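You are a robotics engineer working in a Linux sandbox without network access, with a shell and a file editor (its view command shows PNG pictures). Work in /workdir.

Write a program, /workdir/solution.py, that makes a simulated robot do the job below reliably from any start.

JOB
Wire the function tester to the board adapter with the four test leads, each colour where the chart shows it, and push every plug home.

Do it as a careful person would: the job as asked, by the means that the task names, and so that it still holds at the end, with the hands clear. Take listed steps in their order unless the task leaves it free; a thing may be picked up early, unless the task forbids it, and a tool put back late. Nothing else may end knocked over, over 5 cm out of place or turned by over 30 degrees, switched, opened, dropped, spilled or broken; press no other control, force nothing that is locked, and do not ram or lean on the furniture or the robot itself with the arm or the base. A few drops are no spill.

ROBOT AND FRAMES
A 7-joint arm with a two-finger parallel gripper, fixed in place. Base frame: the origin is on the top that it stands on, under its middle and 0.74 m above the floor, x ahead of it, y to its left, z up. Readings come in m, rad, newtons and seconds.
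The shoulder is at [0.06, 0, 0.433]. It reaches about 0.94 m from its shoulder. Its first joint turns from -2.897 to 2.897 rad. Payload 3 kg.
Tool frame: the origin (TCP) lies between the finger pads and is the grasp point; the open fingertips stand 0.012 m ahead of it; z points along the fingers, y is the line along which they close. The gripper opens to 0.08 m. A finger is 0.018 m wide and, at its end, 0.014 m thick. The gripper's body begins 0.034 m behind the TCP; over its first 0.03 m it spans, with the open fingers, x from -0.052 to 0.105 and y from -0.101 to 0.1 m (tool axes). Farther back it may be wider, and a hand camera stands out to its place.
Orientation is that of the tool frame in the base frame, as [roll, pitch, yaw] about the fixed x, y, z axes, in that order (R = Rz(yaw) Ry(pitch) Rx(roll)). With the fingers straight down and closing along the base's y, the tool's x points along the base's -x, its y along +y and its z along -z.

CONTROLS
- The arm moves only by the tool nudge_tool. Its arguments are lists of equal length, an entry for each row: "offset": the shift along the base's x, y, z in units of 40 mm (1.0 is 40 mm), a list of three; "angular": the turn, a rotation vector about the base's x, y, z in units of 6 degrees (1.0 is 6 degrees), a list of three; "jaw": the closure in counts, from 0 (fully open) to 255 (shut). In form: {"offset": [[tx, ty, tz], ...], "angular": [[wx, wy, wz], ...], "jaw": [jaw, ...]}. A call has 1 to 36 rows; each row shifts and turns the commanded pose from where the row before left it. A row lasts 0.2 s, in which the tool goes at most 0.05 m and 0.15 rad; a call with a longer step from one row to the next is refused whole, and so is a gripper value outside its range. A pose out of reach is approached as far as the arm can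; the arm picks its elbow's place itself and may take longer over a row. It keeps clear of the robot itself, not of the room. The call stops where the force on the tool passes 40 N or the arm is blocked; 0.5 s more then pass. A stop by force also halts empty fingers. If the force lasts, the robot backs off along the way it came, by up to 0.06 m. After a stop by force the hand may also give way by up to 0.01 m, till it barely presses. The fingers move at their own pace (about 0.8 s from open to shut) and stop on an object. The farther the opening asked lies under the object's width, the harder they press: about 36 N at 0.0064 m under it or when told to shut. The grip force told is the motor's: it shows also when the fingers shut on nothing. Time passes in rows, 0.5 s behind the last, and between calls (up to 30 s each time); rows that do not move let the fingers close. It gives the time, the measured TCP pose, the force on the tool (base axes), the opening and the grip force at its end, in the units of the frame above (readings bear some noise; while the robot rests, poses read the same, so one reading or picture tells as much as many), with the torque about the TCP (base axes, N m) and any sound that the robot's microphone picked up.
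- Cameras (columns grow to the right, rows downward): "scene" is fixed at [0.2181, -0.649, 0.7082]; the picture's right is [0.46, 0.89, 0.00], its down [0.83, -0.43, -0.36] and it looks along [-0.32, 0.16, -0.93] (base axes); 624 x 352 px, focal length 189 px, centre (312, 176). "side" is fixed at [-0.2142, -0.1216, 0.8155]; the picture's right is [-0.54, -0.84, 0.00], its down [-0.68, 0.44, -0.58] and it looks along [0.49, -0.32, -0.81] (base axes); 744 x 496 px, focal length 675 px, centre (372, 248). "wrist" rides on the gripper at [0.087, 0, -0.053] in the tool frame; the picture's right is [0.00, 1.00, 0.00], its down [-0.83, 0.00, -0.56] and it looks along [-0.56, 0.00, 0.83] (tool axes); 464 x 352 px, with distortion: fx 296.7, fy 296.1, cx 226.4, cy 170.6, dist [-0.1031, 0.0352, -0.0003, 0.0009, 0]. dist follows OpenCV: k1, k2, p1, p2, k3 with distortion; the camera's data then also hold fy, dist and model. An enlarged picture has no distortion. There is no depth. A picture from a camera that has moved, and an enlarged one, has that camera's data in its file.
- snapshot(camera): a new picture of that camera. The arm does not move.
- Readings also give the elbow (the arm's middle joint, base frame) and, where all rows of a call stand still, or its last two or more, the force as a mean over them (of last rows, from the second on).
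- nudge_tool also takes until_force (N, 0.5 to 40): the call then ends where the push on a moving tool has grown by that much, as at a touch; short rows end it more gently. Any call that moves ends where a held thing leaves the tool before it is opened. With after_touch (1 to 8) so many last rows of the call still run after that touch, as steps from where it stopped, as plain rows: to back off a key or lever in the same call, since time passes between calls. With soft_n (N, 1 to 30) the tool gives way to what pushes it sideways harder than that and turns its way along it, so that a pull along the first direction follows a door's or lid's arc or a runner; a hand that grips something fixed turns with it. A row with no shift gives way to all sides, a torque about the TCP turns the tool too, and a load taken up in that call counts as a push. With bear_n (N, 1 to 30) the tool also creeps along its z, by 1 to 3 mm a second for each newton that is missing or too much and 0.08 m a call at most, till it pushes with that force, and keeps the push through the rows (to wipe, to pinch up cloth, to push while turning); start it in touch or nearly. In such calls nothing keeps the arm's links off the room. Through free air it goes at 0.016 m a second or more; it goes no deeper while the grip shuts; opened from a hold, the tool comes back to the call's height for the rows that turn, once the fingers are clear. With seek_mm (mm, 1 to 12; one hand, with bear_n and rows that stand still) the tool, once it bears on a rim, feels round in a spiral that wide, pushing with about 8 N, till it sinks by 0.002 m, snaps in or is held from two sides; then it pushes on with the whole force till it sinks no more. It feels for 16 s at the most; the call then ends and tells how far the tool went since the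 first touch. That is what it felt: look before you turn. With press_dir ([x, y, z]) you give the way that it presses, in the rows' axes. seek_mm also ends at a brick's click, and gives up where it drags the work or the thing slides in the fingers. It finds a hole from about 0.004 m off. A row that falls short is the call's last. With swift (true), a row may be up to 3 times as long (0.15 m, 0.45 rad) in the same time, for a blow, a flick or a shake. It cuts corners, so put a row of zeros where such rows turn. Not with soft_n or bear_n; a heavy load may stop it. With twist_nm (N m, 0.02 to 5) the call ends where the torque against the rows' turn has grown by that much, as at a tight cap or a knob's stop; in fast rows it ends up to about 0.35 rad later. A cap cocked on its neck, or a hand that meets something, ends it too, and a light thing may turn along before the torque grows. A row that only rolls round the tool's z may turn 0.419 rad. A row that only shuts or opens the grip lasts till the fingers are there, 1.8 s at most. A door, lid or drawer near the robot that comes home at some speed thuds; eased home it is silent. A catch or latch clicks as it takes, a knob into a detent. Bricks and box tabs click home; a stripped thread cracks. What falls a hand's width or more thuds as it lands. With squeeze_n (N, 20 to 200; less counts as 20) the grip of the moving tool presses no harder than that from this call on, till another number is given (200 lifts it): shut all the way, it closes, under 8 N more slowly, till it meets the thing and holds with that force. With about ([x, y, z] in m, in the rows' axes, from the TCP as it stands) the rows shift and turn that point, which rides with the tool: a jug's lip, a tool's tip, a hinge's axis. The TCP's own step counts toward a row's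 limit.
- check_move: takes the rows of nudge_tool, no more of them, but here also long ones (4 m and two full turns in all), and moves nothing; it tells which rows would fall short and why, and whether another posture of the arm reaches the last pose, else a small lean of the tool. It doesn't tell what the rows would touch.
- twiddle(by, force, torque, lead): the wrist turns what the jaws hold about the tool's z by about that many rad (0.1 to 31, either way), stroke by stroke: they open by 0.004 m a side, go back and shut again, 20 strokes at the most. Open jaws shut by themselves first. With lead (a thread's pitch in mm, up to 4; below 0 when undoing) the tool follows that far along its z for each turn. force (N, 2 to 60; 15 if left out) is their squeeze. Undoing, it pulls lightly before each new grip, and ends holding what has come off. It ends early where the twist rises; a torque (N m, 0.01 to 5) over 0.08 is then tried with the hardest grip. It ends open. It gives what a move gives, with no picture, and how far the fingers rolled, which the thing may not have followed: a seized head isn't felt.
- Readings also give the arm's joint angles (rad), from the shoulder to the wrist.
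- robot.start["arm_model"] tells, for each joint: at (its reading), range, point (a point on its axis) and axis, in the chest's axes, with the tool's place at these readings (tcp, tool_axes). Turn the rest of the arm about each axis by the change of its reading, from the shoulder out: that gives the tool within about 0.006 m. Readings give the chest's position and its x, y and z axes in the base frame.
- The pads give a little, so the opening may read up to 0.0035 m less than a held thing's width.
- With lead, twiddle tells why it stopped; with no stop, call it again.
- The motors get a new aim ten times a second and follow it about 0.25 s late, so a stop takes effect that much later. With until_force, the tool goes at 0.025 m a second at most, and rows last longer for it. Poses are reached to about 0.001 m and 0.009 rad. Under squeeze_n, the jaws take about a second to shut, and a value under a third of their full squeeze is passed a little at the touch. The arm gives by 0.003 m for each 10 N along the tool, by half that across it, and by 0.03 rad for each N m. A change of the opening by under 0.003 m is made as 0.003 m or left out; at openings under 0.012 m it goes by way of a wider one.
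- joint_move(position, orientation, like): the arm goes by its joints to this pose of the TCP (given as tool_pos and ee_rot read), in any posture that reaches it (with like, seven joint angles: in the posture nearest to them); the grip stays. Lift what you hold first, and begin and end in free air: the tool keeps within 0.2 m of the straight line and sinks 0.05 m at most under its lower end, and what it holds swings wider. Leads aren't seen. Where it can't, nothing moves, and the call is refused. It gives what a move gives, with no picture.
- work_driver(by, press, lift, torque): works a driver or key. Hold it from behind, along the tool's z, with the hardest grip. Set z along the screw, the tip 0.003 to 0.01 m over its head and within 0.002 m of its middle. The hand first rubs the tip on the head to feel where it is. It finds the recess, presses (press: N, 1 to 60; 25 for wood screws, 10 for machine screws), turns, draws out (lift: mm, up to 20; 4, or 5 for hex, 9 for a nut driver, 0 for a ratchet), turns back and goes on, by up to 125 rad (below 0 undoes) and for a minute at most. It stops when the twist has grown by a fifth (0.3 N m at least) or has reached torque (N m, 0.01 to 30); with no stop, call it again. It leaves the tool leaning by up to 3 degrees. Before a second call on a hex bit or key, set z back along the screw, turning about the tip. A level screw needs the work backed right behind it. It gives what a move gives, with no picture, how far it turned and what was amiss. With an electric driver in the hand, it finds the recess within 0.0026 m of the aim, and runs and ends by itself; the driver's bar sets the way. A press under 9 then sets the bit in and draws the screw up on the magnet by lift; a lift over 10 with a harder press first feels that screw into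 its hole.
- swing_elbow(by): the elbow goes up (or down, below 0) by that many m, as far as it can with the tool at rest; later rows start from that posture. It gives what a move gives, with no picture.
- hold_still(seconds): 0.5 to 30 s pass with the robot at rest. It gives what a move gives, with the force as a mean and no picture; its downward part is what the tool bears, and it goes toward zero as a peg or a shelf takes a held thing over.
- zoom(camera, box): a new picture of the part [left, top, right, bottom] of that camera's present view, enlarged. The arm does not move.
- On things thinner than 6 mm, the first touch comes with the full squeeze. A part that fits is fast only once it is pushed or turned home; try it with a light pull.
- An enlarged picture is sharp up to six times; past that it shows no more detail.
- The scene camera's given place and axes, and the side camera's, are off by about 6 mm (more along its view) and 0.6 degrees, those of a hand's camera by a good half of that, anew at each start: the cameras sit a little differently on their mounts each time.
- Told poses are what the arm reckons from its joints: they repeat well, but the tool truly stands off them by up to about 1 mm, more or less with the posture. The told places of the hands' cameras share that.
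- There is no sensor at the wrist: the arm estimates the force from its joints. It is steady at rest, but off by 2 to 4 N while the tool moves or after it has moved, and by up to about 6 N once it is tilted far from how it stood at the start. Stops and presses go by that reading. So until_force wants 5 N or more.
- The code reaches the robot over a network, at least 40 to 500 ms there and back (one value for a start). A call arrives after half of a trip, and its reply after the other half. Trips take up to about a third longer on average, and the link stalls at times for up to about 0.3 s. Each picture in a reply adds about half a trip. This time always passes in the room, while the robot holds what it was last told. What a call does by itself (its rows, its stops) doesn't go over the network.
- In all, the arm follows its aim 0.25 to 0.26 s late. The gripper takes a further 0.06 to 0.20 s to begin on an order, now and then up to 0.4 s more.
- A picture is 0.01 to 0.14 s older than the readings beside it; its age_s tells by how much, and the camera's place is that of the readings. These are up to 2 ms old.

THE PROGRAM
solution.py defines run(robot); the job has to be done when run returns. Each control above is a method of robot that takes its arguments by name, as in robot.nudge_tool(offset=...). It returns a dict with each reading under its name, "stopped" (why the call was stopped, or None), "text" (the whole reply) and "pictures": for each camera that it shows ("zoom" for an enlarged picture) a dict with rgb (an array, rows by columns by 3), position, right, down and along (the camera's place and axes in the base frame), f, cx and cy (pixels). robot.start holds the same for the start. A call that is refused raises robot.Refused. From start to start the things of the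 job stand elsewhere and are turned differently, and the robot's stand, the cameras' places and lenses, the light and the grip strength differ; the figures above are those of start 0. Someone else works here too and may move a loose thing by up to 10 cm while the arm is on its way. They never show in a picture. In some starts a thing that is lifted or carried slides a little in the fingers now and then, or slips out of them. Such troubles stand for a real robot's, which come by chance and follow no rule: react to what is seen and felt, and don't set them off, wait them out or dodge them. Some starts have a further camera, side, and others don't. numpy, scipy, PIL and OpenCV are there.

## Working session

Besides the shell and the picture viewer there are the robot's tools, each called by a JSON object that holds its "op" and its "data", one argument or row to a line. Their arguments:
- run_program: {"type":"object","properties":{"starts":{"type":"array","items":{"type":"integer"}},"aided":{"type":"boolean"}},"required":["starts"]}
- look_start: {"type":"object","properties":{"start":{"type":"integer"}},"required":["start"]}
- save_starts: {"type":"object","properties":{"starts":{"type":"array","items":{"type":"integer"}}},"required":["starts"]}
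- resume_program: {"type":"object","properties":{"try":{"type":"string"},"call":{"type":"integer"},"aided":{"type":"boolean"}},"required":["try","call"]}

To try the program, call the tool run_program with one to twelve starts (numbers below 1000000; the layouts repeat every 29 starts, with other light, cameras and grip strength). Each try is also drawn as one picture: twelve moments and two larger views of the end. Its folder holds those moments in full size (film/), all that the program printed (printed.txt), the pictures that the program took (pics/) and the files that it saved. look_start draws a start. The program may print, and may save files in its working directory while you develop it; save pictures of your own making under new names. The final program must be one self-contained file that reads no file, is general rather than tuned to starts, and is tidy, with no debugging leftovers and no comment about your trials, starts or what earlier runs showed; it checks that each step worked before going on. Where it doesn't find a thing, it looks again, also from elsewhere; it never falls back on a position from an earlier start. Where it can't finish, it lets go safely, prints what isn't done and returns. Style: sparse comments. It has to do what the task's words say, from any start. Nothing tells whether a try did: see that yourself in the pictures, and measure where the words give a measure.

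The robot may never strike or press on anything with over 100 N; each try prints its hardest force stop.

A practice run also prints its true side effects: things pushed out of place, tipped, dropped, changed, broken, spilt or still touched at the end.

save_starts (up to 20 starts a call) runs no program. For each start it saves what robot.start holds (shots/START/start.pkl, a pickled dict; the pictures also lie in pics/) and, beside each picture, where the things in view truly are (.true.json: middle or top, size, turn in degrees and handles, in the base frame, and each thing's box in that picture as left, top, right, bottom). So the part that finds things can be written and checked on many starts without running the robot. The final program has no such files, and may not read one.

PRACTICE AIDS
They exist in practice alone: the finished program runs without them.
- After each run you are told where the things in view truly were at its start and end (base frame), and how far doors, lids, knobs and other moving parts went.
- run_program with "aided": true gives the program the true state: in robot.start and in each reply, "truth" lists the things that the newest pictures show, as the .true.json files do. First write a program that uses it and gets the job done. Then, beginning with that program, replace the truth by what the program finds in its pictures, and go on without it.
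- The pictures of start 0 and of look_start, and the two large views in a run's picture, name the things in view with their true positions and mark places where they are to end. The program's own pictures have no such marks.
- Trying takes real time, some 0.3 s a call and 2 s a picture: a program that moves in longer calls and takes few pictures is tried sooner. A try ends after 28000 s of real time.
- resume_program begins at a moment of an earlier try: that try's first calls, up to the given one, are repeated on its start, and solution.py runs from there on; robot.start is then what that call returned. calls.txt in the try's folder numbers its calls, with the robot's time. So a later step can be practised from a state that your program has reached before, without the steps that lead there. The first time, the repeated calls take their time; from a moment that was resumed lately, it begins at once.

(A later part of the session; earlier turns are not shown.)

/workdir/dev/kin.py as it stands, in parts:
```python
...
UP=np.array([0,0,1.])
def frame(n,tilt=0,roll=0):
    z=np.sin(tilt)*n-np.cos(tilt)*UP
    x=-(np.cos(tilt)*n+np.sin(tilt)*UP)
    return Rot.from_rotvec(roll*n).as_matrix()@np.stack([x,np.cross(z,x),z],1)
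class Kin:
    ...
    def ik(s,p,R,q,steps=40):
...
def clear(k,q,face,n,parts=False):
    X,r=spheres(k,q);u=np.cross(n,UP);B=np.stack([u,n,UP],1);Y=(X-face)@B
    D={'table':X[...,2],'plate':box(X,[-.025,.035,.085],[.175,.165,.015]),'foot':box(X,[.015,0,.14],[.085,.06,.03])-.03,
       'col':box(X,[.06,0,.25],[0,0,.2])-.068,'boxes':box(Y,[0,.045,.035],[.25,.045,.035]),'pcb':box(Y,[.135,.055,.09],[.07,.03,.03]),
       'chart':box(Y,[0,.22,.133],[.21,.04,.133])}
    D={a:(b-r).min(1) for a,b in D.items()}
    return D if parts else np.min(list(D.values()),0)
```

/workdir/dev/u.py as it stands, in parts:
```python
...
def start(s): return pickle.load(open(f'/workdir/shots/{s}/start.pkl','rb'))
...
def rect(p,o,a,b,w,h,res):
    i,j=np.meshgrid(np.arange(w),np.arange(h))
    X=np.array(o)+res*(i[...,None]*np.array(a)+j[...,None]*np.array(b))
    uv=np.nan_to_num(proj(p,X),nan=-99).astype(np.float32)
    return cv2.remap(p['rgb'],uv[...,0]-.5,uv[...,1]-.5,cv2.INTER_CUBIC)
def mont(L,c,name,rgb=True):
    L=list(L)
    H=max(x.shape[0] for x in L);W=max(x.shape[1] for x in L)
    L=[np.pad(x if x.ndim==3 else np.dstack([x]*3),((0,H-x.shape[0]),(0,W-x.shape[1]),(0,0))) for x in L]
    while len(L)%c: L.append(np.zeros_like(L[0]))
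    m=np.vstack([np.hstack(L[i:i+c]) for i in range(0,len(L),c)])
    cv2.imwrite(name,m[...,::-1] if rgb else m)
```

```bash
cd /workdir; cat > dev/exp_head.py <<'E'
import time,pickle
np.set_printoptions(precision=4,suppress=True,linewidth=200)
class A:
    def __init__(s,robot):
        s.b=robot;s.k=Kin(robot.start if 'arm_model' in robot.start else MODEL);s.note(robot.start);s.jaw=0;s.log=[]
    def note(s,r):
        s.r=r;s.p=np.array(r['tool_pos']);s.R=Rot.from_euler('xyz',r['ee_rot']).as_matrix();s.q=np.array(r['joint angles'])
    def say(s,tag,p=None,R=None):
        r=s.r;std=('time','tool_pos','ee_rot','wrist_force','ft_torque','finger_gap','grip_force','joint angles','elbow','chest','joints allow')
        print(tag,r['time'],'p',s.p,'' if p is None else np.round((s.p-p)*1000,1),'' if R is None else np.round(Rot.from_matrix(s.R@R.T).as_rotvec()*1000),'q',np.round(s.q,2),'F',r['wrist_force'],r['finger_gap'],r['grip_force'],[l for l in r['text'].split('\n') if not l.startswith(std)])
    def go(s,p,R=None,jaw=None,step=.03,tag='go',**kw):
        R=s.R if R is None else R
        if jaw is not None:s.jaw=jaw
        w=Rot.from_matrix(R@s.R.T).as_rotvec();d=np.array(p)-s.p
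        n=min(36,int(max(np.linalg.norm(d)/step,np.linalg.norm(w)/.1))+1)
        s.note(s.b.nudge_tool(offset=[list(d/n/.04)]*n,angular=[list(w/n/np.radians(6))]*n,jaw=[s.jaw]*n,**kw));s.say(tag,p,R)
    def grip(s,jaw,**kw):
        s.jaw=jaw;s.note(s.b.nudge_tool(offset=[[0,0,0]],angular=[[0,0,0]],jaw=[jaw],**kw));s.say('grip')
    def jm(s,p,R,face,n):
        k=s.k;rng=np.random.default_rng(0)
        q=k.ik(p,R,np.r_[s.q+rng.normal(0,.4,(100,7)),rng.uniform(k.lo,k.hi,(100,7))]);c=clear(k,q,face,n);m=np.minimum(q-k.lo,k.hi-q).min(1)
        q=q[np.argmax(np.minimum(c,.03)*10+np.minimum(m,.4)-.05*np.linalg.norm(q-s.q,axis=1)-.1*np.abs(q[:,2]))]
        s.note(s.b.joint_move(position=list(p),orientation=list(Rot.from_matrix(R).as_euler('xyz')),like=list(q)));s.say('jm '+str(np.round(q,2)),p,R)
    def pic(s,cam='wrist',box=None):
        r=s.b.zoom(camera=cam,box=box) if box else s.b.snapshot(camera=cam)
        s.log.append((s.r,list(r['pictures'].values())[0],r.get('truth')));pickle.dump(s.log,open('log.pkl','wb'));return r
def hd(deg): return np.array([np.cos(np.radians(deg)),np.sin(np.radians(deg)),0])
E
cat > dev/e1.py <<'E'
def run(robot):
    a=A(robot);n=hd(45);u=np.cross(n,UP);face=.5*u+.045*n
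    S=[(.2845+.04*i+(.07 if i>4 else 0))*u+.045*n+.036*UP for i in range(10)]
    T=[t for t in robot.start['truth'] if t['name']=='red test plug']
    T.sort(key=lambda t:-np.array(t['centre'])@u)
    for t,s,roll,err in zip(T,(S[6],S[0]),(0,.35),(0,0)):
        c=np.array(t['centre']);d=hd(t['yaw']+90);tilt=.2;R=frame(d,tilt);g=c-.011*d;g[2]=.0155
        a.jm(g+.08*UP,R,face,n);a.grip(165);a.pic();a.pic(box=[146,120,306,240])
        a.go(g+.01*UP,R);a.go(g,R,step=.005);a.pic(box=[146,220,306,340])
        a.grip(255);a.pic(box=[146,220,306,340]);h=(np.array([*c[:2],.0065])+.0295*d-a.p)@a.R;Rh=frame(d).T@a.R
        a.go(g+.06*UP,R);a.pic(box=[146,220,306,340])
        R=frame(n,0,roll)@Rh;p=s-R@h
        a.jm(p-.04*n+.03*UP,R,face,n);a.go(p-.02*n,R);a.pic(box=[146,220,306,340]);a.go(p-.004*n,R);a.go(p-.004*n,R);a.pic(box=[146,220,306,340]);a.pic('side',[150,100,400,400])
        for i in range(12):
            a.note(robot.nudge_tool(offset=[list(n*.002/.04),[0,0,0],[0,0,0]],angular=[[0,0,0]]*3,jaw=[255]*3));print('%.1f mm F %.1f'%((a.p-p)@n*1000,np.array(a.r['wrist_force'])@n),end=' ');a.say('push',p,R)
            if np.array(a.r['wrist_force'])@n<-25: break
        a.pic(box=[146,220,306,340])
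        a.grip(190);a.go(a.p-.06*a.R[:,2]);r=a.pic();a.pic(box=[146,140,306,260]);a.pic('side');print([t for t in r['truth'] if t['name']=='red test plug'])
E
cat dev/kin.py dev/exp_head.py dev/e1.py > solution.py
```

```text
(no output)
```

{"op": "run_program", "data": {
  "starts": [0],
  "aided": true
}}

```text
start 0: the program ran to its end; ended at 72 s after 72 calls; force stops 0; side effects: none; picture: runs/006_start0/film.png
truly, at the start (base frame, m): red test lead middle [0.2, -0.493, 0.003]; red test plug middle [0.264, -0.357, 0.007], turned -46.0 degrees; red test plug middle [0.34, -0.437, 0.007], turned -46.0 degrees; black test lead middle [0.054, -0.325, 0.003]; black test plug middle [0.099, -0.183, 0.007], turned -40.0 degrees; black test plug middle [0.186, -0.251, 0.007], turned -40.0 degrees; yellow test lead middle [0.401, -0.623, 0.003]; yellow test plug middle [0.478, -0.495, 0.007], turned -53.0 degrees; yellow test plug middle [0.545, -0.582, 0.007], turned -53.0 degrees; blue test lead middle [0.094, -0.366, 0.004]; blue test plug middle [0.149, -0.232, 0.007], turned -42.0 degrees; blue test plug middle [0.234, -0.303, 0.007], turned -40.0 degrees
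truly, at the end (base frame, m): red test lead middle [0.25, -0.373, 0.016]; red test plug middle [0.222, -0.181, 0.036], turned -45.0 degrees; red test plug middle [0.442, -0.4, 0.036], turned -45.0 degrees; black test lead middle [0.054, -0.325, 0.003]; black test plug middle [0.099, -0.183, 0.007], turned -40.0 degrees; black test plug middle [0.186, -0.251, 0.007], turned -40.0 degrees; yellow test lead middle [0.401, -0.623, 0.003]; yellow test plug middle [0.478, -0.495, 0.007], turned -53.0 degrees; yellow test plug middle [0.545, -0.582, 0.007], turned -53.0 degrees; blue test lead middle [0.094, -0.367, 0.004]; blue test plug middle [0.149, -0.232, 0.007], turned -42.0 degrees; blue test plug middle [0.234, -0.303, 0.007], turned -40.0 degrees; wiring chart middle [0.526, -0.148, 0.133], turned -43.0 degrees; returns bin middle [0.194, 0.209, 0.03], turned -45.0 degrees
 2.74  0.7   0.28 -2.33] F [-0.8, 0.3, 0.1] 0.0122 35.9 ['mean force: [-0.72, -0.1, 0.09]']
3.5 mm F -1.3 push 56.3 p [ 0.2091 -0.1976  0.0446] [ 2.7  2.2 -0.7] [-0. -4.  4.] q [-0.86  0.55  0.    2.74  0.7   0.28 -2.33] F [-2.0, 0.2, -0.4] 0.0122 35.7 ['mean force: [-1.83, -0.33, -0.78]']
4.5 mm F -3.6 push 57.6 p [ 0.2097 -0.1967  0.0446] [ 3.3  3.1 -0.7] [-1. -3.  4.] q [-0.86  0.55  0.    2.74  0.7   0.28 -2.33] F [-3.1, -2.0, -0.5] 0.0122 36.2 ['mean force: [-2.3, -1.98, -1.38]']
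6.9 mm F -1.8 push 58.9 p [ 0.2113 -0.1949  0.0449] [ 4.9  4.9 -0.4] [-1. -1.  4.] q [-0.85  0.55  0.01  2.75  0.71  0.28 -2.32] F [-1.2, -1.4, -2.7] 0.0122 36.2 ['mean force: [-1.14, -1.41, -2.7]']
7.8 mm F -6.2 push 60.3 p [ 0.2121 -0.1944  0.0448] [ 5.7  5.4 -0.5] [-0. -3.  4.] q [-0.85  0.55  0.01  2.75  0.71  0.27 -2.32] F [-5.0, -3.8, 0.3] 0.0122 36.3 ['mean force: [-4.95, -3.82, 0.45]']
9.2 mm F -10.1 push 61.6 p [ 0.213  -0.1934  0.0449] [ 6.6  6.4 -0.4] [-5. -0.  3.] q [-0.85  0.54  0.01  2.75  0.71  0.27 -2.31] F [-6.6, -7.7, -2.7] 0.0122 35.6 ['mean force: [-6.59, -7.8, -2.72]']
9.9 mm F -14.2 push 62.9 p [ 0.2135 -0.1929  0.0449] [ 7.1  6.9 -0.4] [-5. -0.  3.] q [-0.85  0.54  0.02  2.75  0.72  0.27 -2.31] F [-8.6, -11.5, -1.2] 0.0122 36.2 ['mean force: [-8.59, -11.42, -1.21]']
13.6 mm F -9.8 push 64.2 p [ 0.2162 -0.1904  0.0448] [ 9.8  9.4 -0.5] [-2. -2.  4.] q [-0.82  0.55  0.01  2.75  0.75  0.28 -2.33] F [-8.6, -5.3, 0.4] 0.0122 35.8 ['mean force: [-8.44, -5.35, 0.35]', 'heard: snap']
14.1 mm F -15.1 push 65.5 p [ 0.2165 -0.19    0.0449] [10.1  9.8 -0.4] [-4. -1.  2.] q [-0.82  0.55  0.01  2.75  0.75  0.28 -2.33] F [-12.3, -9.1, -0.4] 0.0122 36.4 ['mean force: [-12.1, -9.0, -0.35]']
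14.1 mm F -22.9 push 66.8 p [ 0.2165 -0.19    0.045 ] [10.1  9.8 -0.3] [-6.  1.  3.] q [-0.82  0.55  0.01  2.75  0.75  0.27 -2.33] F [-18.6, -13.8, -0.6] 0.0122 35.9 ['mean force: [-18.61, -13.74, -0.6]']
grip 69.2 p [ 0.2164 -0.19    0.0449]   q [-0.82  0.55  0.01  2.75  0.75  0.27 -2.33] F [-2.4, 0.3, 0.4] 0.0201 0.0 ['mean force: [-2.48, 0.19, 0.35]']
go 70.5 p [ 0.2268 -0.2073  0.1002] [4.5 5.3 0. ] [ 7. -4. -1.] q [-0.7   0.33 -0.16  2.8   0.55  0.45 -2.16] F [0.7, 0.9, 0.4] 0.0201 0.1 []
[{'name': 'red test plug', 'centre': [0.222, -0.181, 0.036], 'size': [0.013, 0.013, 0.059], 'yaw': -45.0, 'tilt': 90, 'foot_top_z': [0.028, 0.044]}, {'name': 'red test plug', 'centre': [0.442, -0.4, 0.036], 'size': [0.013, 0.013, 0.059], 'yaw': -45.0, 'tilt': 90, 'foot_top_z': [0.029, 0.043]}]
```

```bash
cd /workdir; d=$(ls -d runs/*start0|tail -1); cat $d/printed.txt; python3 -c "
import sys;sys.path.insert(0,'dev')
from u import *
L=pickle.load(open('$d/log.pkl','rb'))
mont([cv2.resize(l[1]['rgb'],(464,352),interpolation=cv2.INTER_AREA) for l in L[:12]],4,'v/a.png')"
```

```text
jm [-1.04  0.61  0.01  2.2   0.48  0.42 -2.24] 2.7 p [ 0.3309 -0.4452  0.0954] [-1.2 -0.6 -0.1] [ 2.  0. -0.] q [-1.06  0.61  0.02  2.2   0.46  0.42 -2.23] F [0.9, 1.7, -0.2] 0.08 0.1 []
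grip 4.8 p [ 0.3325 -0.4445  0.0956]   q [-1.05  0.61  0.02  2.2   0.46  0.42 -2.23] F [-1.1, 1.1, 0.0] 0.0283 0.0 ['mean force: [0.64, 1.62, -0.18]']
go 6.8 p [ 0.332  -0.4449  0.0256] [-0.1 -0.3  0.1] [ 2.  0. -0.] q [-1.09  0.8   0.07  2.11  0.48  0.32 -2.27] F [0.1, 1.8, 1.3] 0.0283 0.1 []
go 8.1 p [ 0.3316 -0.4444  0.0153] [-0.5  0.2 -0.2] [ 2.  0. -1.] q [-1.1   0.83  0.08  2.09  0.48  0.3  -2.28] F [0.5, 1.5, 1.4] 0.0283 0.0 []
grip 9.7 p [ 0.3315 -0.4443  0.0154]   q [-1.11  0.83  0.09  2.1   0.48  0.29 -2.29] F [2.1, 2.1, 1.3] 0.0122 36.6 ['mean force: [1.61, 1.97, 1.38]']
go 11.4 p [ 0.3322 -0.445   0.0751] [ 0.1 -0.4 -0.4] [ 3.  2. -2.] q [-1.08  0.66  0.05  2.18  0.45  0.39 -2.23] F [0.4, 2.1, -0.5] 0.0122 35.9 []
jm [-0.93  0.72 -0.    2.06  0.5   0.43 -2.18] 12.9 p [ 0.3943 -0.4449  0.0745] [-0.4  0.2 -0.4] [-4.  4.  1.] q [-0.93  0.72  0.    2.06  0.48  0.43 -2.17] F [0.6, 2.7, 0.6] 0.0122 36.0 []
go 14.1 p [ 0.4087 -0.4315  0.0454] [-0.1 -0.5  0.5] [ 4. -1. -1.] q [-0.93  0.79  0.04  2.03  0.5   0.38 -2.16] F [1.3, 1.9, 0.0] 0.0122 36.0 []
go 15.4 p [ 0.4205 -0.4196  0.0454] [0.4 0.1 0.5] [ 4. -1. -1.] q [-0.9   0.79  0.04  2.04  0.51  0.37 -2.14] F [0.4, 2.2, -0.5] 0.0122 36.7 []
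go 16.3 p [ 0.4206 -0.4193  0.0444] [ 0.5  0.4 -0.5] [-4. -3.  1.] q [-0.91  0.79  0.05  2.05  0.51  0.35 -2.14] F [0.4, 1.2, 0.7] 0.0122 35.8 []
-1.7 mm F 1.4 push 18.2 p [ 0.422  -0.4183  0.044 ] [-1.  -1.4 -0.9] [-1. -3.  1.] q [-0.9   0.79  0.05  2.05  0.51  0.36 -2.14] F [-0.2, 2.2, 0.3] 0.0122 36.3 ['mean force: [0.05, 2.31, -0.02]']
0.2 mm F 1.7 push 19.5 p [ 0.423  -0.4166  0.0441] [ 0.   0.3 -0.8] [-1. -3.  1.] q [-0.9   0.79  0.05  2.05  0.51  0.35 -2.14] F [1.4, 1.0, -0.8] 0.0122 35.7 ['mean force: [1.26, 0.93, -0.88]']
1.9 mm F 0.4 push 20.8 p [ 0.4244 -0.4156  0.0448] [ 1.4  1.3 -0.1] [-3. -4. -0.] q [-0.9   0.79  0.05  2.05  0.51  0.35 -2.13] F [-0.1, 0.7, -0.5] 0.0122 35.9 ['mean force: [-0.59, 0.98, -0.57]']
2.9 mm F -2.3 push 22.1 p [ 0.4252 -0.415   0.0448] [ 2.2  1.9 -0.1] [-1. -3. -0.] q [-0.9   0.79  0.05  2.05  0.51  0.35 -2.13] F [-2.7, -0.5, 0.0] 0.0122 35.2 ['mean force: [-2.47, -0.36, 0.01]']
4.0 mm F -4.1 push 23.4 p [ 0.426  -0.4142  0.0449] [ 3.   2.7 -0. ] [-3. -1. -2.] q [-0.89  0.79  0.05  2.05  0.51  0.35 -2.13] F [-3.2, -2.6, 0.0] 0.0122 36.0 ['mean force: [-3.16, -2.58, -0.01]']
7.0 mm F -3.5 push 24.8 p [ 0.4281 -0.4121  0.0448] [ 5.1  4.8 -0.1] [-3. -4. -0.] q [-0.89  0.79  0.05  2.05  0.51  0.35 -2.13] F [-2.0, -3.0, 1.9] 0.0122 35.7 ['mean force: [-2.06, -2.9, 1.89]']
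7.5 mm F -5.8 push 26.1 p [ 0.4284 -0.4117  0.045 ] [5.4 5.2 0.1] [-5. -2. -2.] q [-0.89  0.79  0.05  2.05  0.51  0.35 -2.12] F [-4.4, -3.8, -0.2] 0.0122 36.0 ['mean force: [-4.32, -3.78, -0.29]']
7.8 mm F -8.3 push 27.4 p [ 0.4286 -0.4115  0.045 ] [5.6 5.4 0.1] [-5. -2. -2.] q [-0.89  0.79  0.05  2.05  0.51  0.35 -2.12] F [-6.1, -5.6, 1.8] 0.0122 35.6 ['mean force: [-5.87, -5.52, 1.73]']
8.5 mm F -10.4 push 28.7 p [ 0.4291 -0.411   0.0451] [6.1 5.9 0.2] [-5. -2. -2.] q [-0.89  0.78  0.05  2.05  0.51  0.35 -2.12] F [-8.6, -6.1, 2.0] 0.0122 35.9 ['mean force: [-8.56, -6.11, 1.95]']
9.2 mm F -12.9 push 30.0 p [ 0.4295 -0.4104  0.0451] [6.5 6.5 0.2] [-8.  1. -4.] q [-0.88  0.78  0.05  2.06  0.51  0.34 -2.11] F [-10.3, -8.0, 2.1] 0.0122 36.3 ['mean force: [-10.37, -7.93, 2.15]']
13.6 mm F -8.3 push 31.4 p [ 0.4326 -0.4073  0.0449] [ 9.6  9.6 -0. ] [-5. -2. -0.] q [-0.88  0.78  0.05  2.05  0.51  0.34 -2.11] F [-7.6, -4.1, 2.7] 0.0122 36.1 ['mean force: [-8.49, -5.41, 2.69]', 'heard: snap']
13.6 mm F -12.2 push 32.6 p [ 0.4326 -0.4072  0.045 ] [9.6 9.7 0.1] [-6. -1. -2.] q [-0.88  0.78  0.05  2.06  0.51  0.34 -2.11] F [-10.3, -6.9, 2.8] 0.0122 35.9 ['mean force: [-10.24, -6.83, 2.78]']
grip 34.9 p [ 0.4326 -0.4071  0.0448]   q [-0.88  0.78  0.05  2.06  0.51  0.34 -2.11] F [-0.3, 1.5, 0.8] 0.0201 0.1 ['mean force: [-0.37, 1.1, 0.75]']
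go 36.0 p [ 0.4279 -0.4103  0.1025] [ 4.2  4.8 -1.1] [0. 0. 0.] q [-0.87  0.63  0.02  2.13  0.48  0.42 -2.07] F [0.8, 1.6, -1.3] 0.0201 0.0 []
[{'name': 'red test plug', 'centre': [0.264, -0.357, 0.007], 'size': [0.013, 0.013, 0.059], 'yaw': -46.0, 'tilt': 90, 'foot_top_z': [0.0, 0.013]}, {'name': 'red test plug', 'centre': [0.442, -0.4, 0.036], 'size': [0.013, 0.013, 0.059], 'yaw': -45.0, 'tilt': 90, 'foot_top_z': [0.029, 0.043]}]
jm [-1.04  0.46  0.01  2.52  0.75  0.28 -2.54] 38.5 p [ 0.2558 -0.3647  0.0954] [-0.3 -0.1 -0.1] [-1. -7.  1.] q [-1.06  0.46  0.02  2.52  0.76  0.28 -2.55] F [1.6, 0.7, -1.1] 0.0201 0.0 []
grip 39.6 p [ 0.2556 -0.365   0.0954]   q [-1.05  0.46  0.02  2.52  0.75  0.28 -2.54] F [1.5, 1.4, -0.8] 0.0281 0.0 ['mean force: [1.5, 1.39, -0.85]']
go 41.5 p [ 0.2568 -0.3649  0.0251] [ 0.7 -0.3 -0.4] [-2.  3.  2.] q [-1.16  0.7   0.13  2.4   0.84  0.14 -2.66] F [0.5, 2.2, 0.7] 0.0281 0.0 []
go 42.6 p [ 0.2559 -0.3641  0.0162] [-0.2  0.5  0.7] [-3.  1.  1.] q [-1.18  0.73  0.15  2.39  0.85  0.12 -2.68] F [0.0, 1.8, 0.0] 0.0281 0.1 []
grip 44.0 p [ 0.2558 -0.3641  0.0162]   q [-1.18  0.73  0.15  2.38  0.84  0.13 -2.68] F [0.6, 1.6, 1.3] 0.0122 35.8 ['mean force: [0.45, 1.69, 0.9]']
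go 45.5 p [ 0.2565 -0.3642  0.0748] [ 0.4  0.4 -0.7] [-2.  1.  1.] q [-1.09  0.53  0.06  2.49  0.77  0.23 -2.57] F [0.7, 1.3, -1.0] 0.0122 35.8 []
jm [-0.78  0.43 -0.21  2.77  0.6   0.39 -2.34] 47.3 p [ 0.1784 -0.228   0.0754] [0.2 0.1 0.1] [-1. -1. -1.] q [-0.82  0.43 -0.18  2.78  0.57  0.38 -2.32] F [2.4, 0.0, -0.7] 0.0122 35.6 []
go 48.4 p [ 0.1914 -0.2146  0.0456] [-0.9 -0.6  0.3] [-3. -2. -1.] q [-0.87  0.55 -0.05  2.74  0.67  0.3  -2.36] F [1.1, 1.7, 2.0] 0.0122 36.1 []
go 49.6 p [ 0.204  -0.2025  0.0452] [ 0.4  0.2 -0.1] [ 2.  7. -1.] q [-0.85  0.54 -0.03  2.74  0.69  0.29 -2.32] F [-0.7, 1.1, 0.4] 0.0122 36.2 []
go 50.5 p [ 0.2039 -0.2026  0.0452] [ 0.3  0.1 -0.1] [-2. -2.  7.] q [-0.86  0.54 -0.02  2.74  0.69  0.28 -2.34] F [0.6, 1.1, 0.5] 0.0122 35.9 []
-1.8 mm F 1.7 push 52.4 p [ 0.205  -0.201   0.0453] [-1.4 -1.2 -0. ] [-2. -2.  7.] q [-0.86  0.54 -0.01  2.74  0.7   0.28 -2.34] F [0.8, 1.6, 0.4] 0.0122 36.4 ['mean force: [0.55, 1.58, 0.49]']
0.3 mm F 0.7 push 53.7 p [ 0.2067 -0.1997  0.0448] [ 0.3  0.1 -0.5] [-2. -2.  7.] q [-0.86  0.54 -0.01  2.74  0.7   0.28 -2.33] F [0.2, 0.8, 1.5] 0.0122 36.0 ['mean force: [0.23, 0.84, 1.43]']
1.8 mm F -0.4 push 55.0 p [ 0.2075 -0.1984  0.0447] [ 1.1  1.4 -0.6] [ 3. -5.  5.] q [-0.86  0.55  0.    2.74  0.7   0.28 -2.33] F [-0.8, 0.3, 0.1] 0.0122 35.9 ['mean force: [-0.72, -0.1, 0.09]']
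3.5 mm F -1.3 push 56.3 p [ 0.2091 -0.1976  0.0446] [ 2.7  2.2 -0.7] [-0. -4.  4.] q [-0.86  0.55  0.    2.74  0.7   0.28 -2.33] F [-2.0, 0.2, -0.4] 0.0122 35.7 ['mean force: [-1.83, -0.33, -0.78]']
4.5 mm F -3.6 push 57.6 p [ 0.2097 -0.1967  0.0446] [ 3.3  3.1 -0.7] [-1. -3.  4.] q [-0.86  0.55  0.    2.74  0.7   0.28 -2.33] F [-3.1, -2.0, -0.5] 0.0122 36.2 ['mean force: [-2.3, -1.98, -1.38]']
6.9 mm F -1.8 push 58.9 p [ 0.2113 -0.1949  0.0449] [ 4.9  4.9 -0.4] [-1. -1.  4.] q [-0.85  0.55  0.01  2.75  0.71  0.28 -2.32] F [-1.2, -1.4, -2.7] 0.0122 36.2 ['mean force: [-1.14, -1.41, -2.7]']
7.8 mm F -6.2 push 60.3 p [ 0.2121 -0.1944  0.0448] [ 5.7  5.4 -0.5] [-0. -3.  4.] q [-0.85  0.55  0.01  2.75  0.71  0.27 -2.32] F [-5.0, -3.8, 0.3] 0.0122 36.3 ['mean force: [-4.95, -3.82, 0.45]']
9.2 mm F -10.1 push 61.6 p [ 0.213  -0.1934  0.0449] [ 6.6  6.4 -0.4] [-5. -0.  3.] q [-0.85  0.54  0.01  2.75  0.71  0.27 -2.31] F [-6.6, -7.7, -2.7] 0.0122 35.6 ['mean force: [-6.59, -7.8, -2.72]']
9.9 mm F -14.2 push 62.9 p [ 0.2135 -0.1929  0.0449] [ 7.1  6.9 -0.4] [-5. -0.  3.] q [-0.85  0.54  0.02  2.75  0.72  0.27 -2.31] F [-8.6, -11.5, -1.2] 0.0122 36.2 ['mean force: [-8.59, -11.42, -1.21]']
13.6 mm F -9.8 push 64.2 p [ 0.2162 -0.1904  0.0448] [ 9.8  9.4 -0.5] [-2. -2.  4.] q [-0.82  0.55  0.01  2.75  0.75  0.28 -2.33] F [-8.6, -5.3, 0.4] 0.0122 35.8 ['mean force: [-8.44, -5.35, 0.35]', 'heard: snap']
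14.1 mm F -15.1 push 65.5 p [ 0.2165 -0.19    0.0449] [10.1  9.8 -0.4] [-4. -1.  2.] q [-0.82  0.55  0.01  2.75  0.75  0.28 -2.33] F [-12.3, -9.1, -0.4] 0.0122 36.4 ['mean force: [-12.1, -9.0, -0.35]']
14.1 mm F -22.9 push 66.8 p [ 0.2165 -0.19    0.045 ] [10.1  9.8 -0.3] [-6.  1.  3.] q [-0.82  0.55  0.01  2.75  0.75  0.27 -2.33] F [-18.6, -13.8, -0.6] 0.0122 35.9 ['mean force: [-18.61, -13.74, -0.6]']
grip 69.2 p [ 0.2164 -0.19    0.0449]   q [-0.82  0.55  0.01  2.75  0.75  0.27 -2.33] F [-2.4, 0.3, 0.4] 0.0201 0.0 ['mean force: [-2.48, 0.19, 0.35]']
go 70.5 p [ 0.2268 -0.2073  0.1002] [4.5 5.3 0. ] [ 7. -4. -1.] q [-0.7   0.33 -0.16  2.8   0.55  0.45 -2.16] F [0.7, 0.9, 0.4] 0.0201 0.1 []
[{'name': 'red test plug', 'centre': [0.222, -0.181, 0.036], 'size': [0.013, 0.013, 0.059], 'yaw': -45.0, 'tilt': 90, 'foot_top_z': [0.028, 0.044]}, {'name': 'red test plug', 'centre': [0.442, -0.4, 0.036], 'size': [0.013, 0.013, 0.059], 'yaw': -45.0, 'tilt': 90, 'foot_top_z': [0.029, 0.043]}]
```

View /workdir/v/a.png

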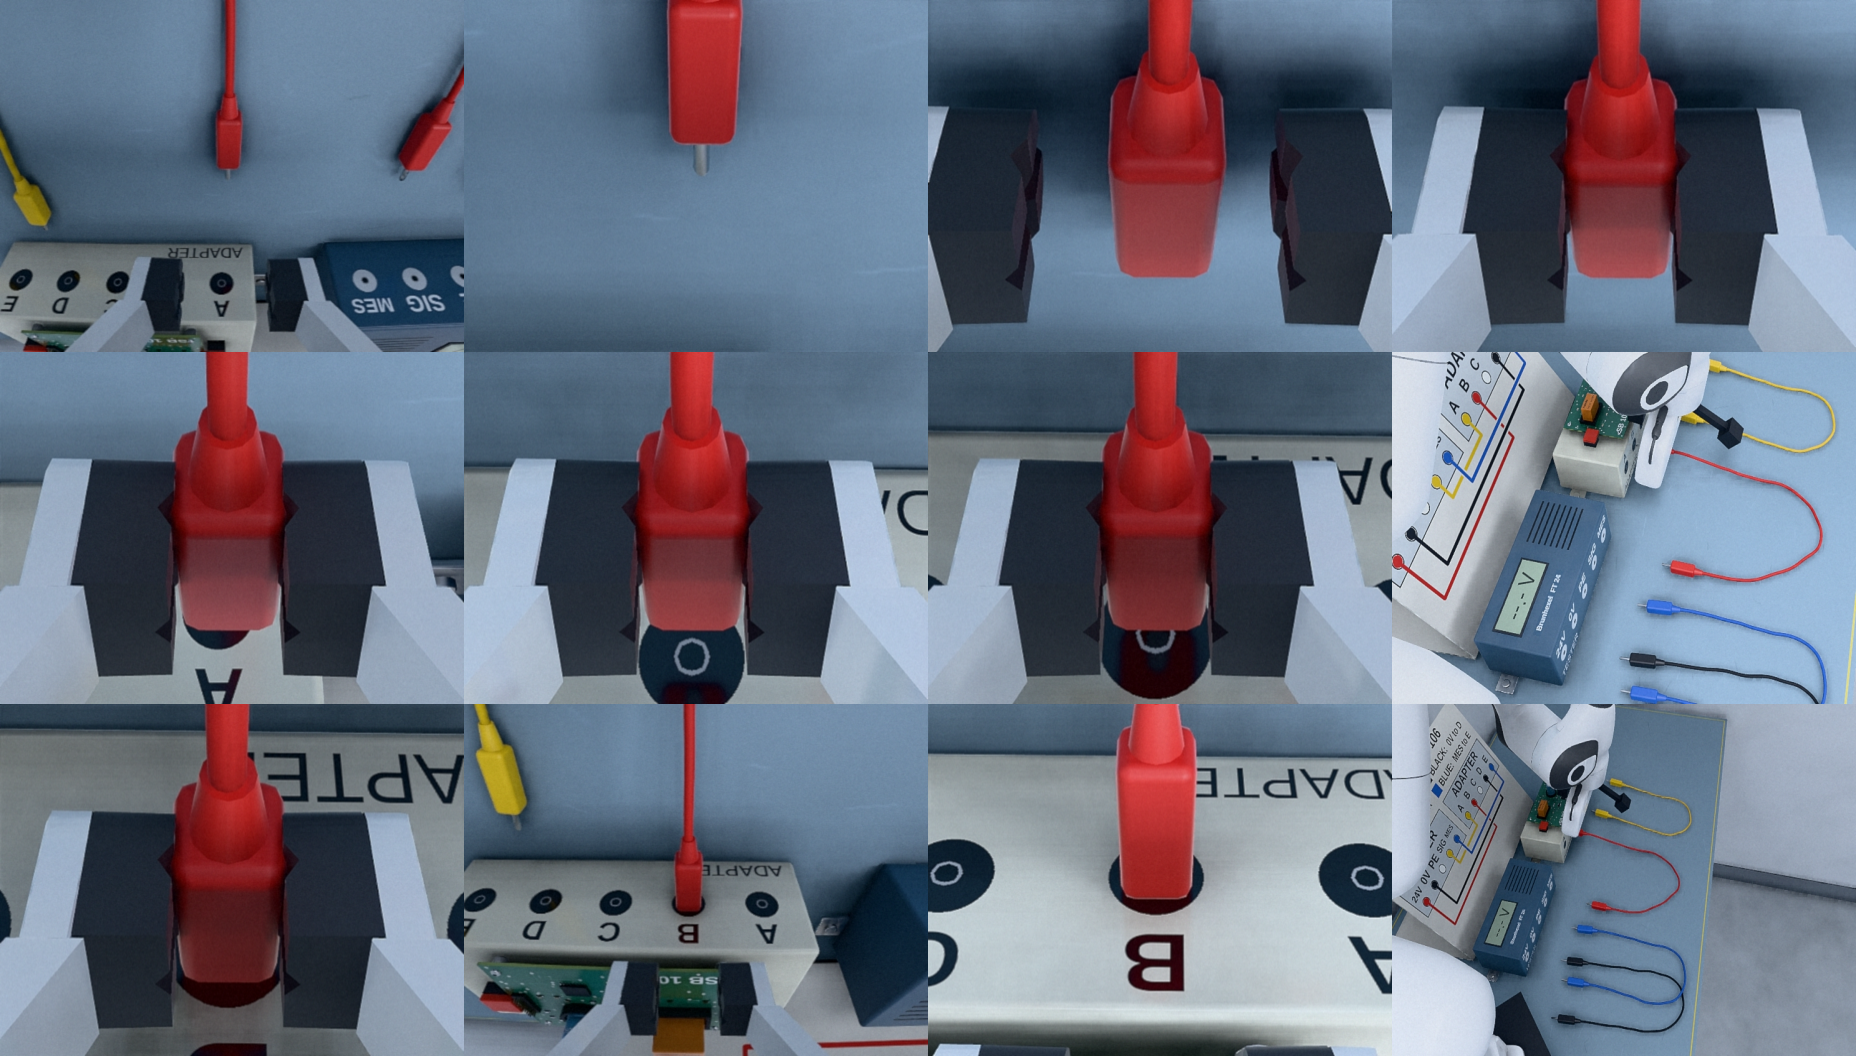

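```bash
cd /workdir; cat > dev/e1.py <<'E'
def run(robot):
    a=A(robot);n=hd(45);u=np.cross(n,UP);face=.5*u+.045*n
    S=[(.2845+.04*i+(.07 if i>4 else 0))*u+.045*n+.036*UP for i in range(10)]
    T=[t for t in robot.start['truth'] if t['name']=='red test plug']
    T.sort(key=lambda t:-np.array(t['centre'])@u)
    t=T[0];s=S[6]
    c=np.array(t['centre']);d=hd(t['yaw']+90);tilt=.2;R=frame(d,tilt);g=c-.011*d;g[2]=.0155
    say=a.say;a.say=lambda *x:None
    def aim(c,half=.04):
        p=a.pic()['pictures']['wrist'];e=c-p['position'];z=e@p['along'];x=p['cx']+p['f']*(e@p['right'])/z;y=p['cy']+p['f']*(e@p['down'])/z;h=half*p['f']/z
        a.pic(box=[int(max(0,x-h)),int(max(0,y-.76*h)),int(min(464,x+h)),int(min(352,y+.76*h))])
    a.jm(c+.09*UP+.07*u,frame(u,-.55),face,n);aim(c)
    a.jm(c+.05*UP,frame(u,0),face,n);aim(c)
    a.jm(c+.09*UP+.07*n,frame(n,-.55),face,n) if 0 else None
    a.jm(g+.08*UP,R,face,n);a.grip(165);aim(c)
    a.go(g+.01*UP,R);a.go(g,R,step=.005)
    a.grip(255);h=(np.array([*c[:2],.0065])+.0295*d-a.p)@a.R;Rh=frame(d).T@a.R
    a.go(g+.06*UP,R);a.pic(box=[166,225,286,315])
    R=frame(n,0,0)@Rh;p=s-R@h
    a.jm(p-.04*n+.03*UP,R,face,n);a.go(p-.02*n,R)
    for du,dz in[(0,0),(1,0),(-1,0),(0,1),(0,-1),(1.7,0),(-1.7,0),(0,1.7),(0,-1.7),(2.5,0),(-2.5,0),(0,2.5),(0,-2.5),(3.5,0),(-3.5,0),(0,3.5),(0,-3.5)]:
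        q=p+(du*u+dz*UP)/1000
        a.go(q-.005*n,R);a.go(q-.004*n,R);e0=(a.p-p)*1000
        a.go(a.p+.011*n,R,step=.002,until_force=6);e=(a.p-p)*1000
        print(du,dz,'from %.1f %.1f -> u %.1f z %.1f n %.1f'%(e0@u,e0[2],e@u,e[2],e@n),a.r['wrist_force'],a.r['stopped'])
        a.go(a.p-.015*n,R,step=.005)
    a.pic(box=[166,225,286,315])
    q=p+.0035*u+.001*UP;a.go(q-.003*n,R);a.say=say
    a.note(robot.nudge_tool(offset=[[0,0,0]]*5,angular=[[0,0,0]]*5,jaw=[255]*5,bear_n=20,seek_mm=5,press_dir=list(n)));a.say('seek',p,R)
    a.pic(box=[166,225,286,315])
    a.grip(190);a.go(a.p-.06*a.R[:,2]);aim(s-.015*n)
E
cat dev/kin.py dev/exp_head.py dev/e1.py > solution.py
```

```text
(no output)
```

{"op": "run_program", "data": {
  "starts": [0],
  "aided": true
}}

```text
start 0: the program ran to its end; ended at 114 s after 93 calls; force stops 0; side effects: none; picture: runs/007_start0/film.png
truly, at the start (base frame, m): red test lead middle [0.2, -0.493, 0.003]; red test plug middle [0.264, -0.357, 0.007], turned -46.0 degrees; red test plug middle [0.34, -0.437, 0.007], turned -46.0 degrees; black test lead middle [0.054, -0.325, 0.003]; black test plug middle [0.099, -0.183, 0.007], turned -40.0 degrees; black test plug middle [0.186, -0.251, 0.007], turned -40.0 degrees; yellow test lead middle [0.401, -0.623, 0.003]; yellow test plug middle [0.478, -0.495, 0.007], turned -53.0 degrees; yellow test plug middle [0.545, -0.582, 0.007], turned -53.0 degrees; blue test lead middle [0.094, -0.366, 0.004]; blue test plug middle [0.149, -0.232, 0.007], turned -42.0 degrees; blue test plug middle [0.234, -0.303, 0.007], turned -40.0 degrees
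truly, at the end (base frame, m): red test lead middle [0.283, -0.493, 0.01]; red test plug middle [0.264, -0.356, 0.007], turned -35.0 degrees; red test plug middle [0.442, -0.4, 0.036], turned -45.0 degrees; black test lead middle [0.054, -0.325, 0.003]; black test plug middle [0.099, -0.183, 0.007], turned -40.0 degrees; black test plug middle [0.186, -0.251, 0.007], turned -40.0 degrees; yellow test lead middle [0.401, -0.623, 0.003]; yellow test plug middle [0.478, -0.495, 0.007], turned -53.0 degrees; yellow test plug middle [0.545, -0.582, 0.007], turned -53.0 degrees; blue test lead middle [0.094, -0.366, 0.004]; blue test plug middle [0.149, -0.232, 0.007], turned -42.0 degrees; blue test plug middle [0.234, -0.303, 0.007], turned -40.0 degrees; wiring chart middle [0.526, -0.148, 0.133], turned -43.0 degrees
ow 5: the force on the tool changed by as much as was asked; the commanded pose now lies on the row's line, as far along as the tool got
2.5 0 from 2.0 -0.4 -> u 2.2 z -0.1 n -0.3 [-0.6, 0.8, -0.4] stopped in row 6: the force on the tool changed by as much as was asked; the commanded pose now lies on the row's line, as far along as the tool got
-2.5 0 from -2.1 -0.2 -> u -1.6 z 0.1 n 0.5 [1.4, 0.2, -1.1] stopped in row 6: the force on the tool changed by as much as was asked; the commanded pose now lies on the row's line, as far along as the tool got
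0 2.5 from 0.3 2.7 -> u -0.1 z 2.5 n -0.4 [-0.6, 1.4, -1.6] stopped in row 6: the force on the tool changed by as much as was asked; the commanded pose now lies on the row's line, as far along as the tool got
0 -2.5 from 0.2 -1.9 -> u 0.1 z -1.7 n 0.7 [-0.9, -1.0, 1.7] stopped in row 6: the force on the tool changed by as much as was asked; the commanded pose now lies on the row's line, as far along as the tool got
3.5 0 from 3.8 -0.4 -> u 3.2 z -0.9 n -0.5 [-0.4, 0.5, 0.4] stopped in row 5: the force on the tool changed by as much as was asked; the commanded pose now lies on the row's line, as far along as the tool got
-3.5 0 from -3.7 -0.3 -> u -3.1 z -0.3 n -0.3 [-0.4, 0.4, -1.1] stopped in row 5: the force on the tool changed by as much as was asked; the commanded pose now lies on the row's line, as far along as the tool got
0 3.5 from -0.2 3.3 -> u 0.5 z 3.3 n -0.4 [0.5, 0.4, 1.3] stopped in row 5: the force on the tool changed by as much as was asked; the commanded pose now lies on the row's line, as far along as the tool got
0 -3.5 from -0.2 -3.2 -> u 0.1 z -3.5 n -0.3 [-1.5, 1.0, -0.3] stopped in row 4: the force on the tool changed by as much as was asked; the commanded pose now lies on the row's line, as far along as the tool got
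seek 111.0 p [ 0.433  -0.4075  0.0453] [9.4 9.9 0.5] [-19.   9.   3.] q [-0.92  0.78  0.08  2.06  0.39  0.33 -2.02] F [0.0, -0.7, -0.4] 0.0122 36.5 ['mean force: [-5.58, -4.03, -0.11]', 'the tool went since the first touch: [0.0075, 0.0123, -0.0006]', 'heard: snap', 'stopped in row 5: it sank and bears again, or is held from two sides; the commanded pose is now the measured one']
grip 112.4 p [ 0.433  -0.4074  0.0452]   q [-0.92  0.78  0.09  2.06  0.39  0.33 -2.02] F [0.8, 0.4, -0.4] 0.0201 0.1 ['mean force: [0.64, 0.25, -0.45]']
go 113.7 p [ 0.4253 -0.415   0.1045] [ 0.1 -0.1  0.3] [ 1.  0. -2.] q [-0.92  0.63  0.06  2.13  0.36  0.42 -2.  ] F [0.3, 2.3, -0.4] 0.0201 0.0 []
```

```bash
cd /workdir; d=$(ls -d runs/*start0|tail -1); head -8 $d/printed.txt; python3 -c "
import sys;sys.path.insert(0,'dev')
from u import *
L=pickle.load(open('$d/log.pkl','rb'))
mont([l[1]['rgb'] for l in L if 'dist' not in l[1]],4,'v/a.png')"
```

```text
0 0 from 0.3 0.1 -> u -0.3 z -0.1 n 3.5 [-1.3, 1.6, 1.4] stopped in row 6: the force on the tool changed by as much as was asked; the commanded pose now lies on the row's line, as far along as the tool got
1 0 from 0.8 0.2 -> u -0.2 z -0.6 n 0.9 [-0.4, 1.2, 0.7] stopped in row 5: the force on the tool changed by as much as was asked; the commanded pose now lies on the row's line, as far along as the tool got
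-1 0 from -1.2 -0.1 -> u -0.9 z -0.3 n 1.3 [1.7, 0.6, -0.3] stopped in row 5: the force on the tool changed by as much as was asked; the commanded pose now lies on the row's line, as far along as the tool got
0 1 from 0.3 0.2 -> u -0.2 z 0.2 n 1.3 [-0.3, 1.3, -1.8] stopped in row 5: the force on the tool changed by as much as was asked; the commanded pose now lies on the row's line, as far along as the tool got
0 -1 from 0.8 -0.7 -> u -0.4 z -0.5 n 1.4 [0.0, 2.0, 1.3] stopped in row 5: the force on the tool changed by as much as was asked; the commanded pose now lies on the row's line, as far along as the tool got
1.7 0 from 1.8 0.1 -> u 1.2 z -0.1 n 0.7 [0.9, 2.4, 0.1] stopped in row 6: the force on the tool changed by as much as was asked; the commanded pose now lies on the row's line, as far along as the tool got
-1.7 0 from -1.8 0.9 -> u -1.5 z 0.2 n 0.3 [-0.2, -0.5, -1.0] stopped in row 6: the force on the tool changed by as much as was asked; the commanded pose now lies on the row's line, as far along as the tool got
0 1.7 from 0.3 1.9 -> u 0.3 z 1.6 n -0.3 [1.4, 0.0, -2.2] stopped in row 6: the force on the tool changed by as much as was asked; the commanded pose now lies on the row's line, as far along as the tool got
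```

View /workdir/v/a.png

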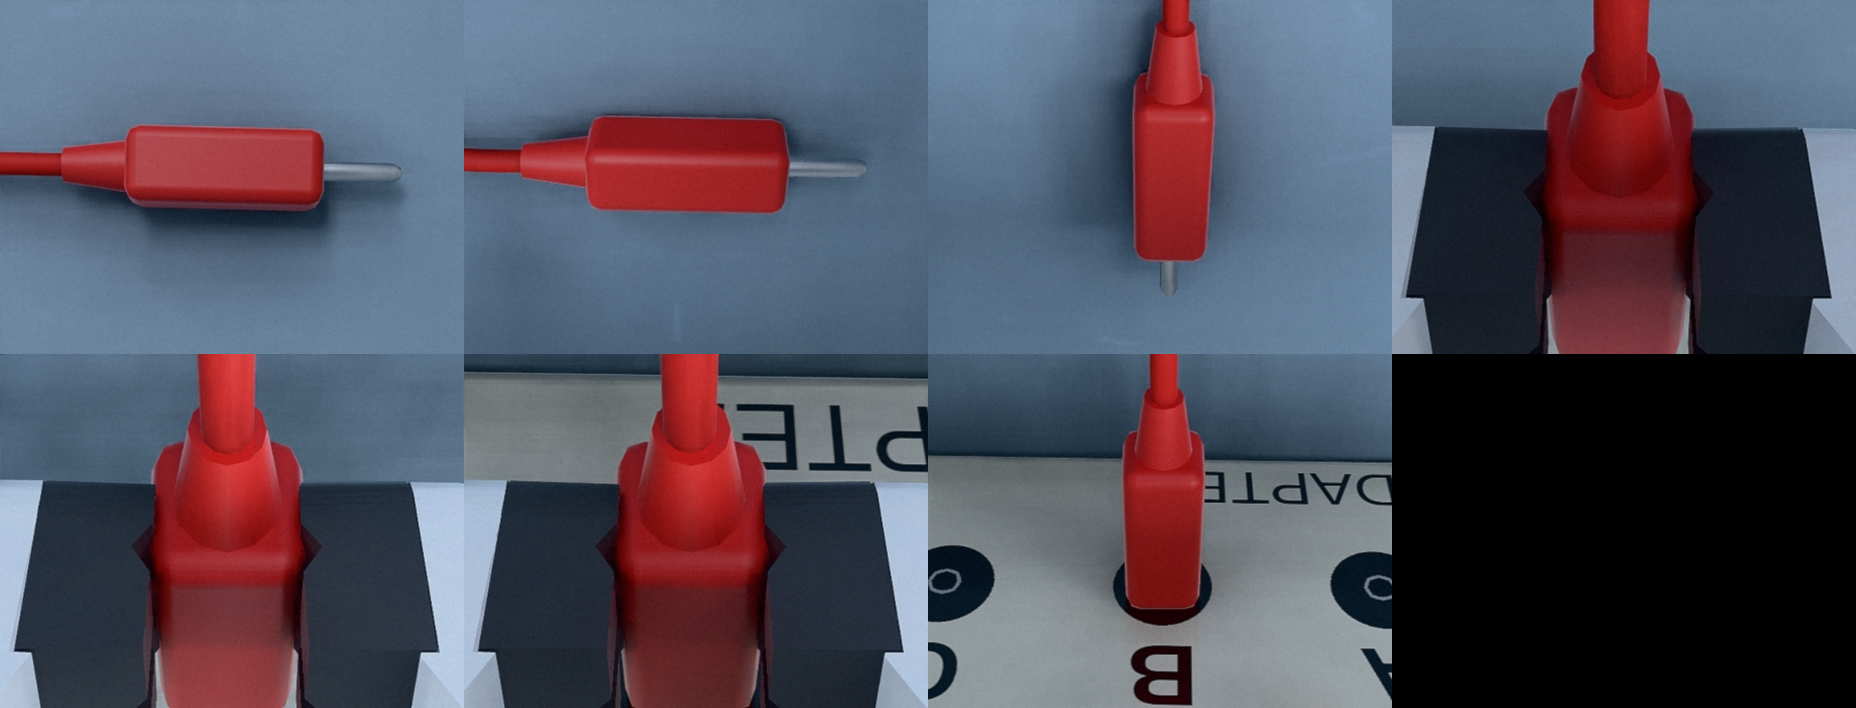

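```bash
cd /workdir; cat > dev/e1.py <<'E'
def run(robot):
    a=A(robot);n=hd(180);u=np.cross(n,UP);face=-.4*u-.055*n
    c=robot.start['pictures']['side'];p=np.array([.38,-.5,.3]);v=p+.05*UP-c['position'];v/=np.linalg.norm(v)
    h=np.array([v[0],v[1],0]);h/=np.linalg.norm(h)
    for d in(np.cross(h,UP),-h,h):
        a.jm(p,frame(d),face,n);a.grip(213)
        e=p+.1*UP-c['position'];z=e@c['along'];x=c['cx']+c['f']*(e@c['right'])/z;y=c['cy']+c['f']*(e@c['down'])/z;w=.2*c['f']/z
        a.pic('side',[int(max(0,x-w)),int(max(0,y-w*.8)),int(min(744,x+w)),int(min(496,y+w*.8))])
E
cat dev/kin.py dev/exp_head.py dev/e1.py > solution.py
```

```text
(no output)
```

{"op": "run_program", "data": {
  "starts": [27]
}}

```text
start 27: the program ran to its end; ended at 13 s after 9 calls; force stops 0; side effects: none; picture: runs/008_start27/film.png
truly, at the start (base frame, m): red test lead middle [0.358, -0.495, 0.004]; red test plug middle [0.214, -0.479, 0.007], turned 57.0 degrees; red test plug middle [0.251, -0.389, 0.009], turned 68.0 degrees; black test lead middle [0.234, -0.708, 0.003]; black test plug middle [0.084, -0.699, 0.007], turned 65.0 degrees; black test plug middle [0.13, -0.599, 0.007], turned 65.0 degrees; yellow test lead middle [0.342, -0.182, 0.003]; yellow test plug middle [0.268, -0.312, 0.007], turned 129.0 degrees; yellow test plug middle [0.199, -0.226, 0.007], turned 129.0 degrees; blue test lead middle [0.264, -0.46, 0.003]; blue test plug middle [0.115, -0.496, 0.007], turned 82.0 degrees; blue test plug middle [0.136, -0.388, 0.007], turned 85.0 degrees
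truly, at the end (base frame, m): red test lead middle [0.358, -0.495, 0.004]; red test plug middle [0.214, -0.479, 0.007], turned 57.0 degrees; red test plug middle [0.251, -0.389, 0.009], turned 68.0 degrees; black test lead middle [0.234, -0.708, 0.003]; black test plug middle [0.084, -0.699, 0.007], turned 65.0 degrees; black test plug middle [0.13, -0.599, 0.007], turned 65.0 degrees; yellow test lead middle [0.342, -0.182, 0.003]; yellow test plug middle [0.268, -0.312, 0.007], turned 129.0 degrees; yellow test plug middle [0.199, -0.226, 0.007], turned 129.0 degrees; blue test lead middle [0.264, -0.46, 0.003]; blue test plug middle [0.115, -0.496, 0.007], turned 82.0 degrees; blue test plug middle [0.136, -0.388, 0.007], turned 85.0 degrees
jm [-1.01  0.29  0.01  2.04 -0.    0.81 -1.43] 2.0 p [ 0.3798 -0.5001  0.2998] [-0.2 -0.1 -0.2] [ 1.  1. -1.] q [-0.99  0.3  -0.02  2.04  0.01  0.81 -1.44] F [0.0, -0.5, 1.8] 0.08 0.0 []
grip 3.4 p [ 0.3799 -0.5     0.2998]   q [-0.99  0.3  -0.02  2.04  0.01  0.81 -1.44] F [-0.1, -0.6, 1.6] 0.0129 0.1 ['mean force: [-0.13, -0.55, 1.63]']
jm [-1.01  0.29  0.01  2.04 -0.    0.81  0.14] 6.4 p [ 0.3799 -0.4999  0.2997] [-0.1  0.1 -0.3] [-3.  0.  1.] q [-0.98  0.29 -0.02  2.04  0.    0.81  0.13] F [-1.3, -0.7, 0.4] 0.0129 0.1 []
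grip 7.2 p [ 0.38   -0.4999  0.2997]   q [-0.98  0.29 -0.02  2.04  0.    0.81  0.13] F [-1.2, -0.8, 0.4] 0.0129 0.1 ['mean force: [-1.31, -0.76, 0.52]']
jm [-1.03  0.29  0.03  2.04 -0.01  0.81 -3.  ] 12.3 p [ 0.3797 -0.4998  0.2997] [-0.3  0.2 -0.3] [-1.  1.  1.] q [-1.03  0.29  0.04  2.04 -0.02  0.81 -3.  ] F [-0.8, -1.2, 1.3] 0.0129 0.0 []
grip 13.1 p [ 0.3797 -0.4998  0.2997]   q [-1.03  0.29  0.04  2.04 -0.02  0.81 -3.  ] F [-0.9, -1.3, 1.1] 0.0129 0.0 ['mean force: [-0.89, -1.21, 1.3]']
```

```bash
cd /workdir; d=$(ls -d runs/*start27|tail -1); python3 -c "
import sys;sys.path.insert(0,'dev')
from u import *
from scipy.spatial.transform import Rotation as Rot
L=pickle.load(open('$d/log.pkl','rb'));o=[]
for i,(r,p,_) in enumerate(L):
    R=Rot.from_euler('xyz',r['ee_rot']).as_matrix();a=R[:,0] if i==0 else R[:,1]
    im=rect(p,np.array(r['tool_pos'])-.15*a-.25*R[:,2],a,R[:,2],600,580,.0005)
    for k in range(-14,15,2):
        x=300+k*20;cv2.line(im,(x,0),(x,600),(255,0,0) if k else (0,255,0),1);cv2.putText(im,str(k*10),(x,570),0,.35,(0,0,255))
    for k in range(-24,4,2):
        y=500+k*20;cv2.line(im,(0,y),(600,y),(255,0,0) if k else (0,255,0),1);cv2.putText(im,str(k*10),(0,y),0,.35,(0,0,255))
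    o.append(im)
L=pickle.load(open('runs/007_start0/log.pkl','rb'))
d=np.array([np.cos(np.radians(44)),np.sin(np.radians(44)),0]);e=np.cross(d,[0,0,1])
for j,z in((1,.0065),(1,.0115),(5,.0065)):
    im=rect(L[j][1],np.array([.34,-.437,z])-.0375*d-.02*e,d,e,600,320,.000125)
    for k in range(0,600,40): cv2.line(im,(k,0),(k,600),(0,255,0),1);cv2.line(im,(0,k),(600,k),(0,255,0),1)
    o.append(im)
mont(o,3,'v/a.png')"
```

```text
(no output)
```

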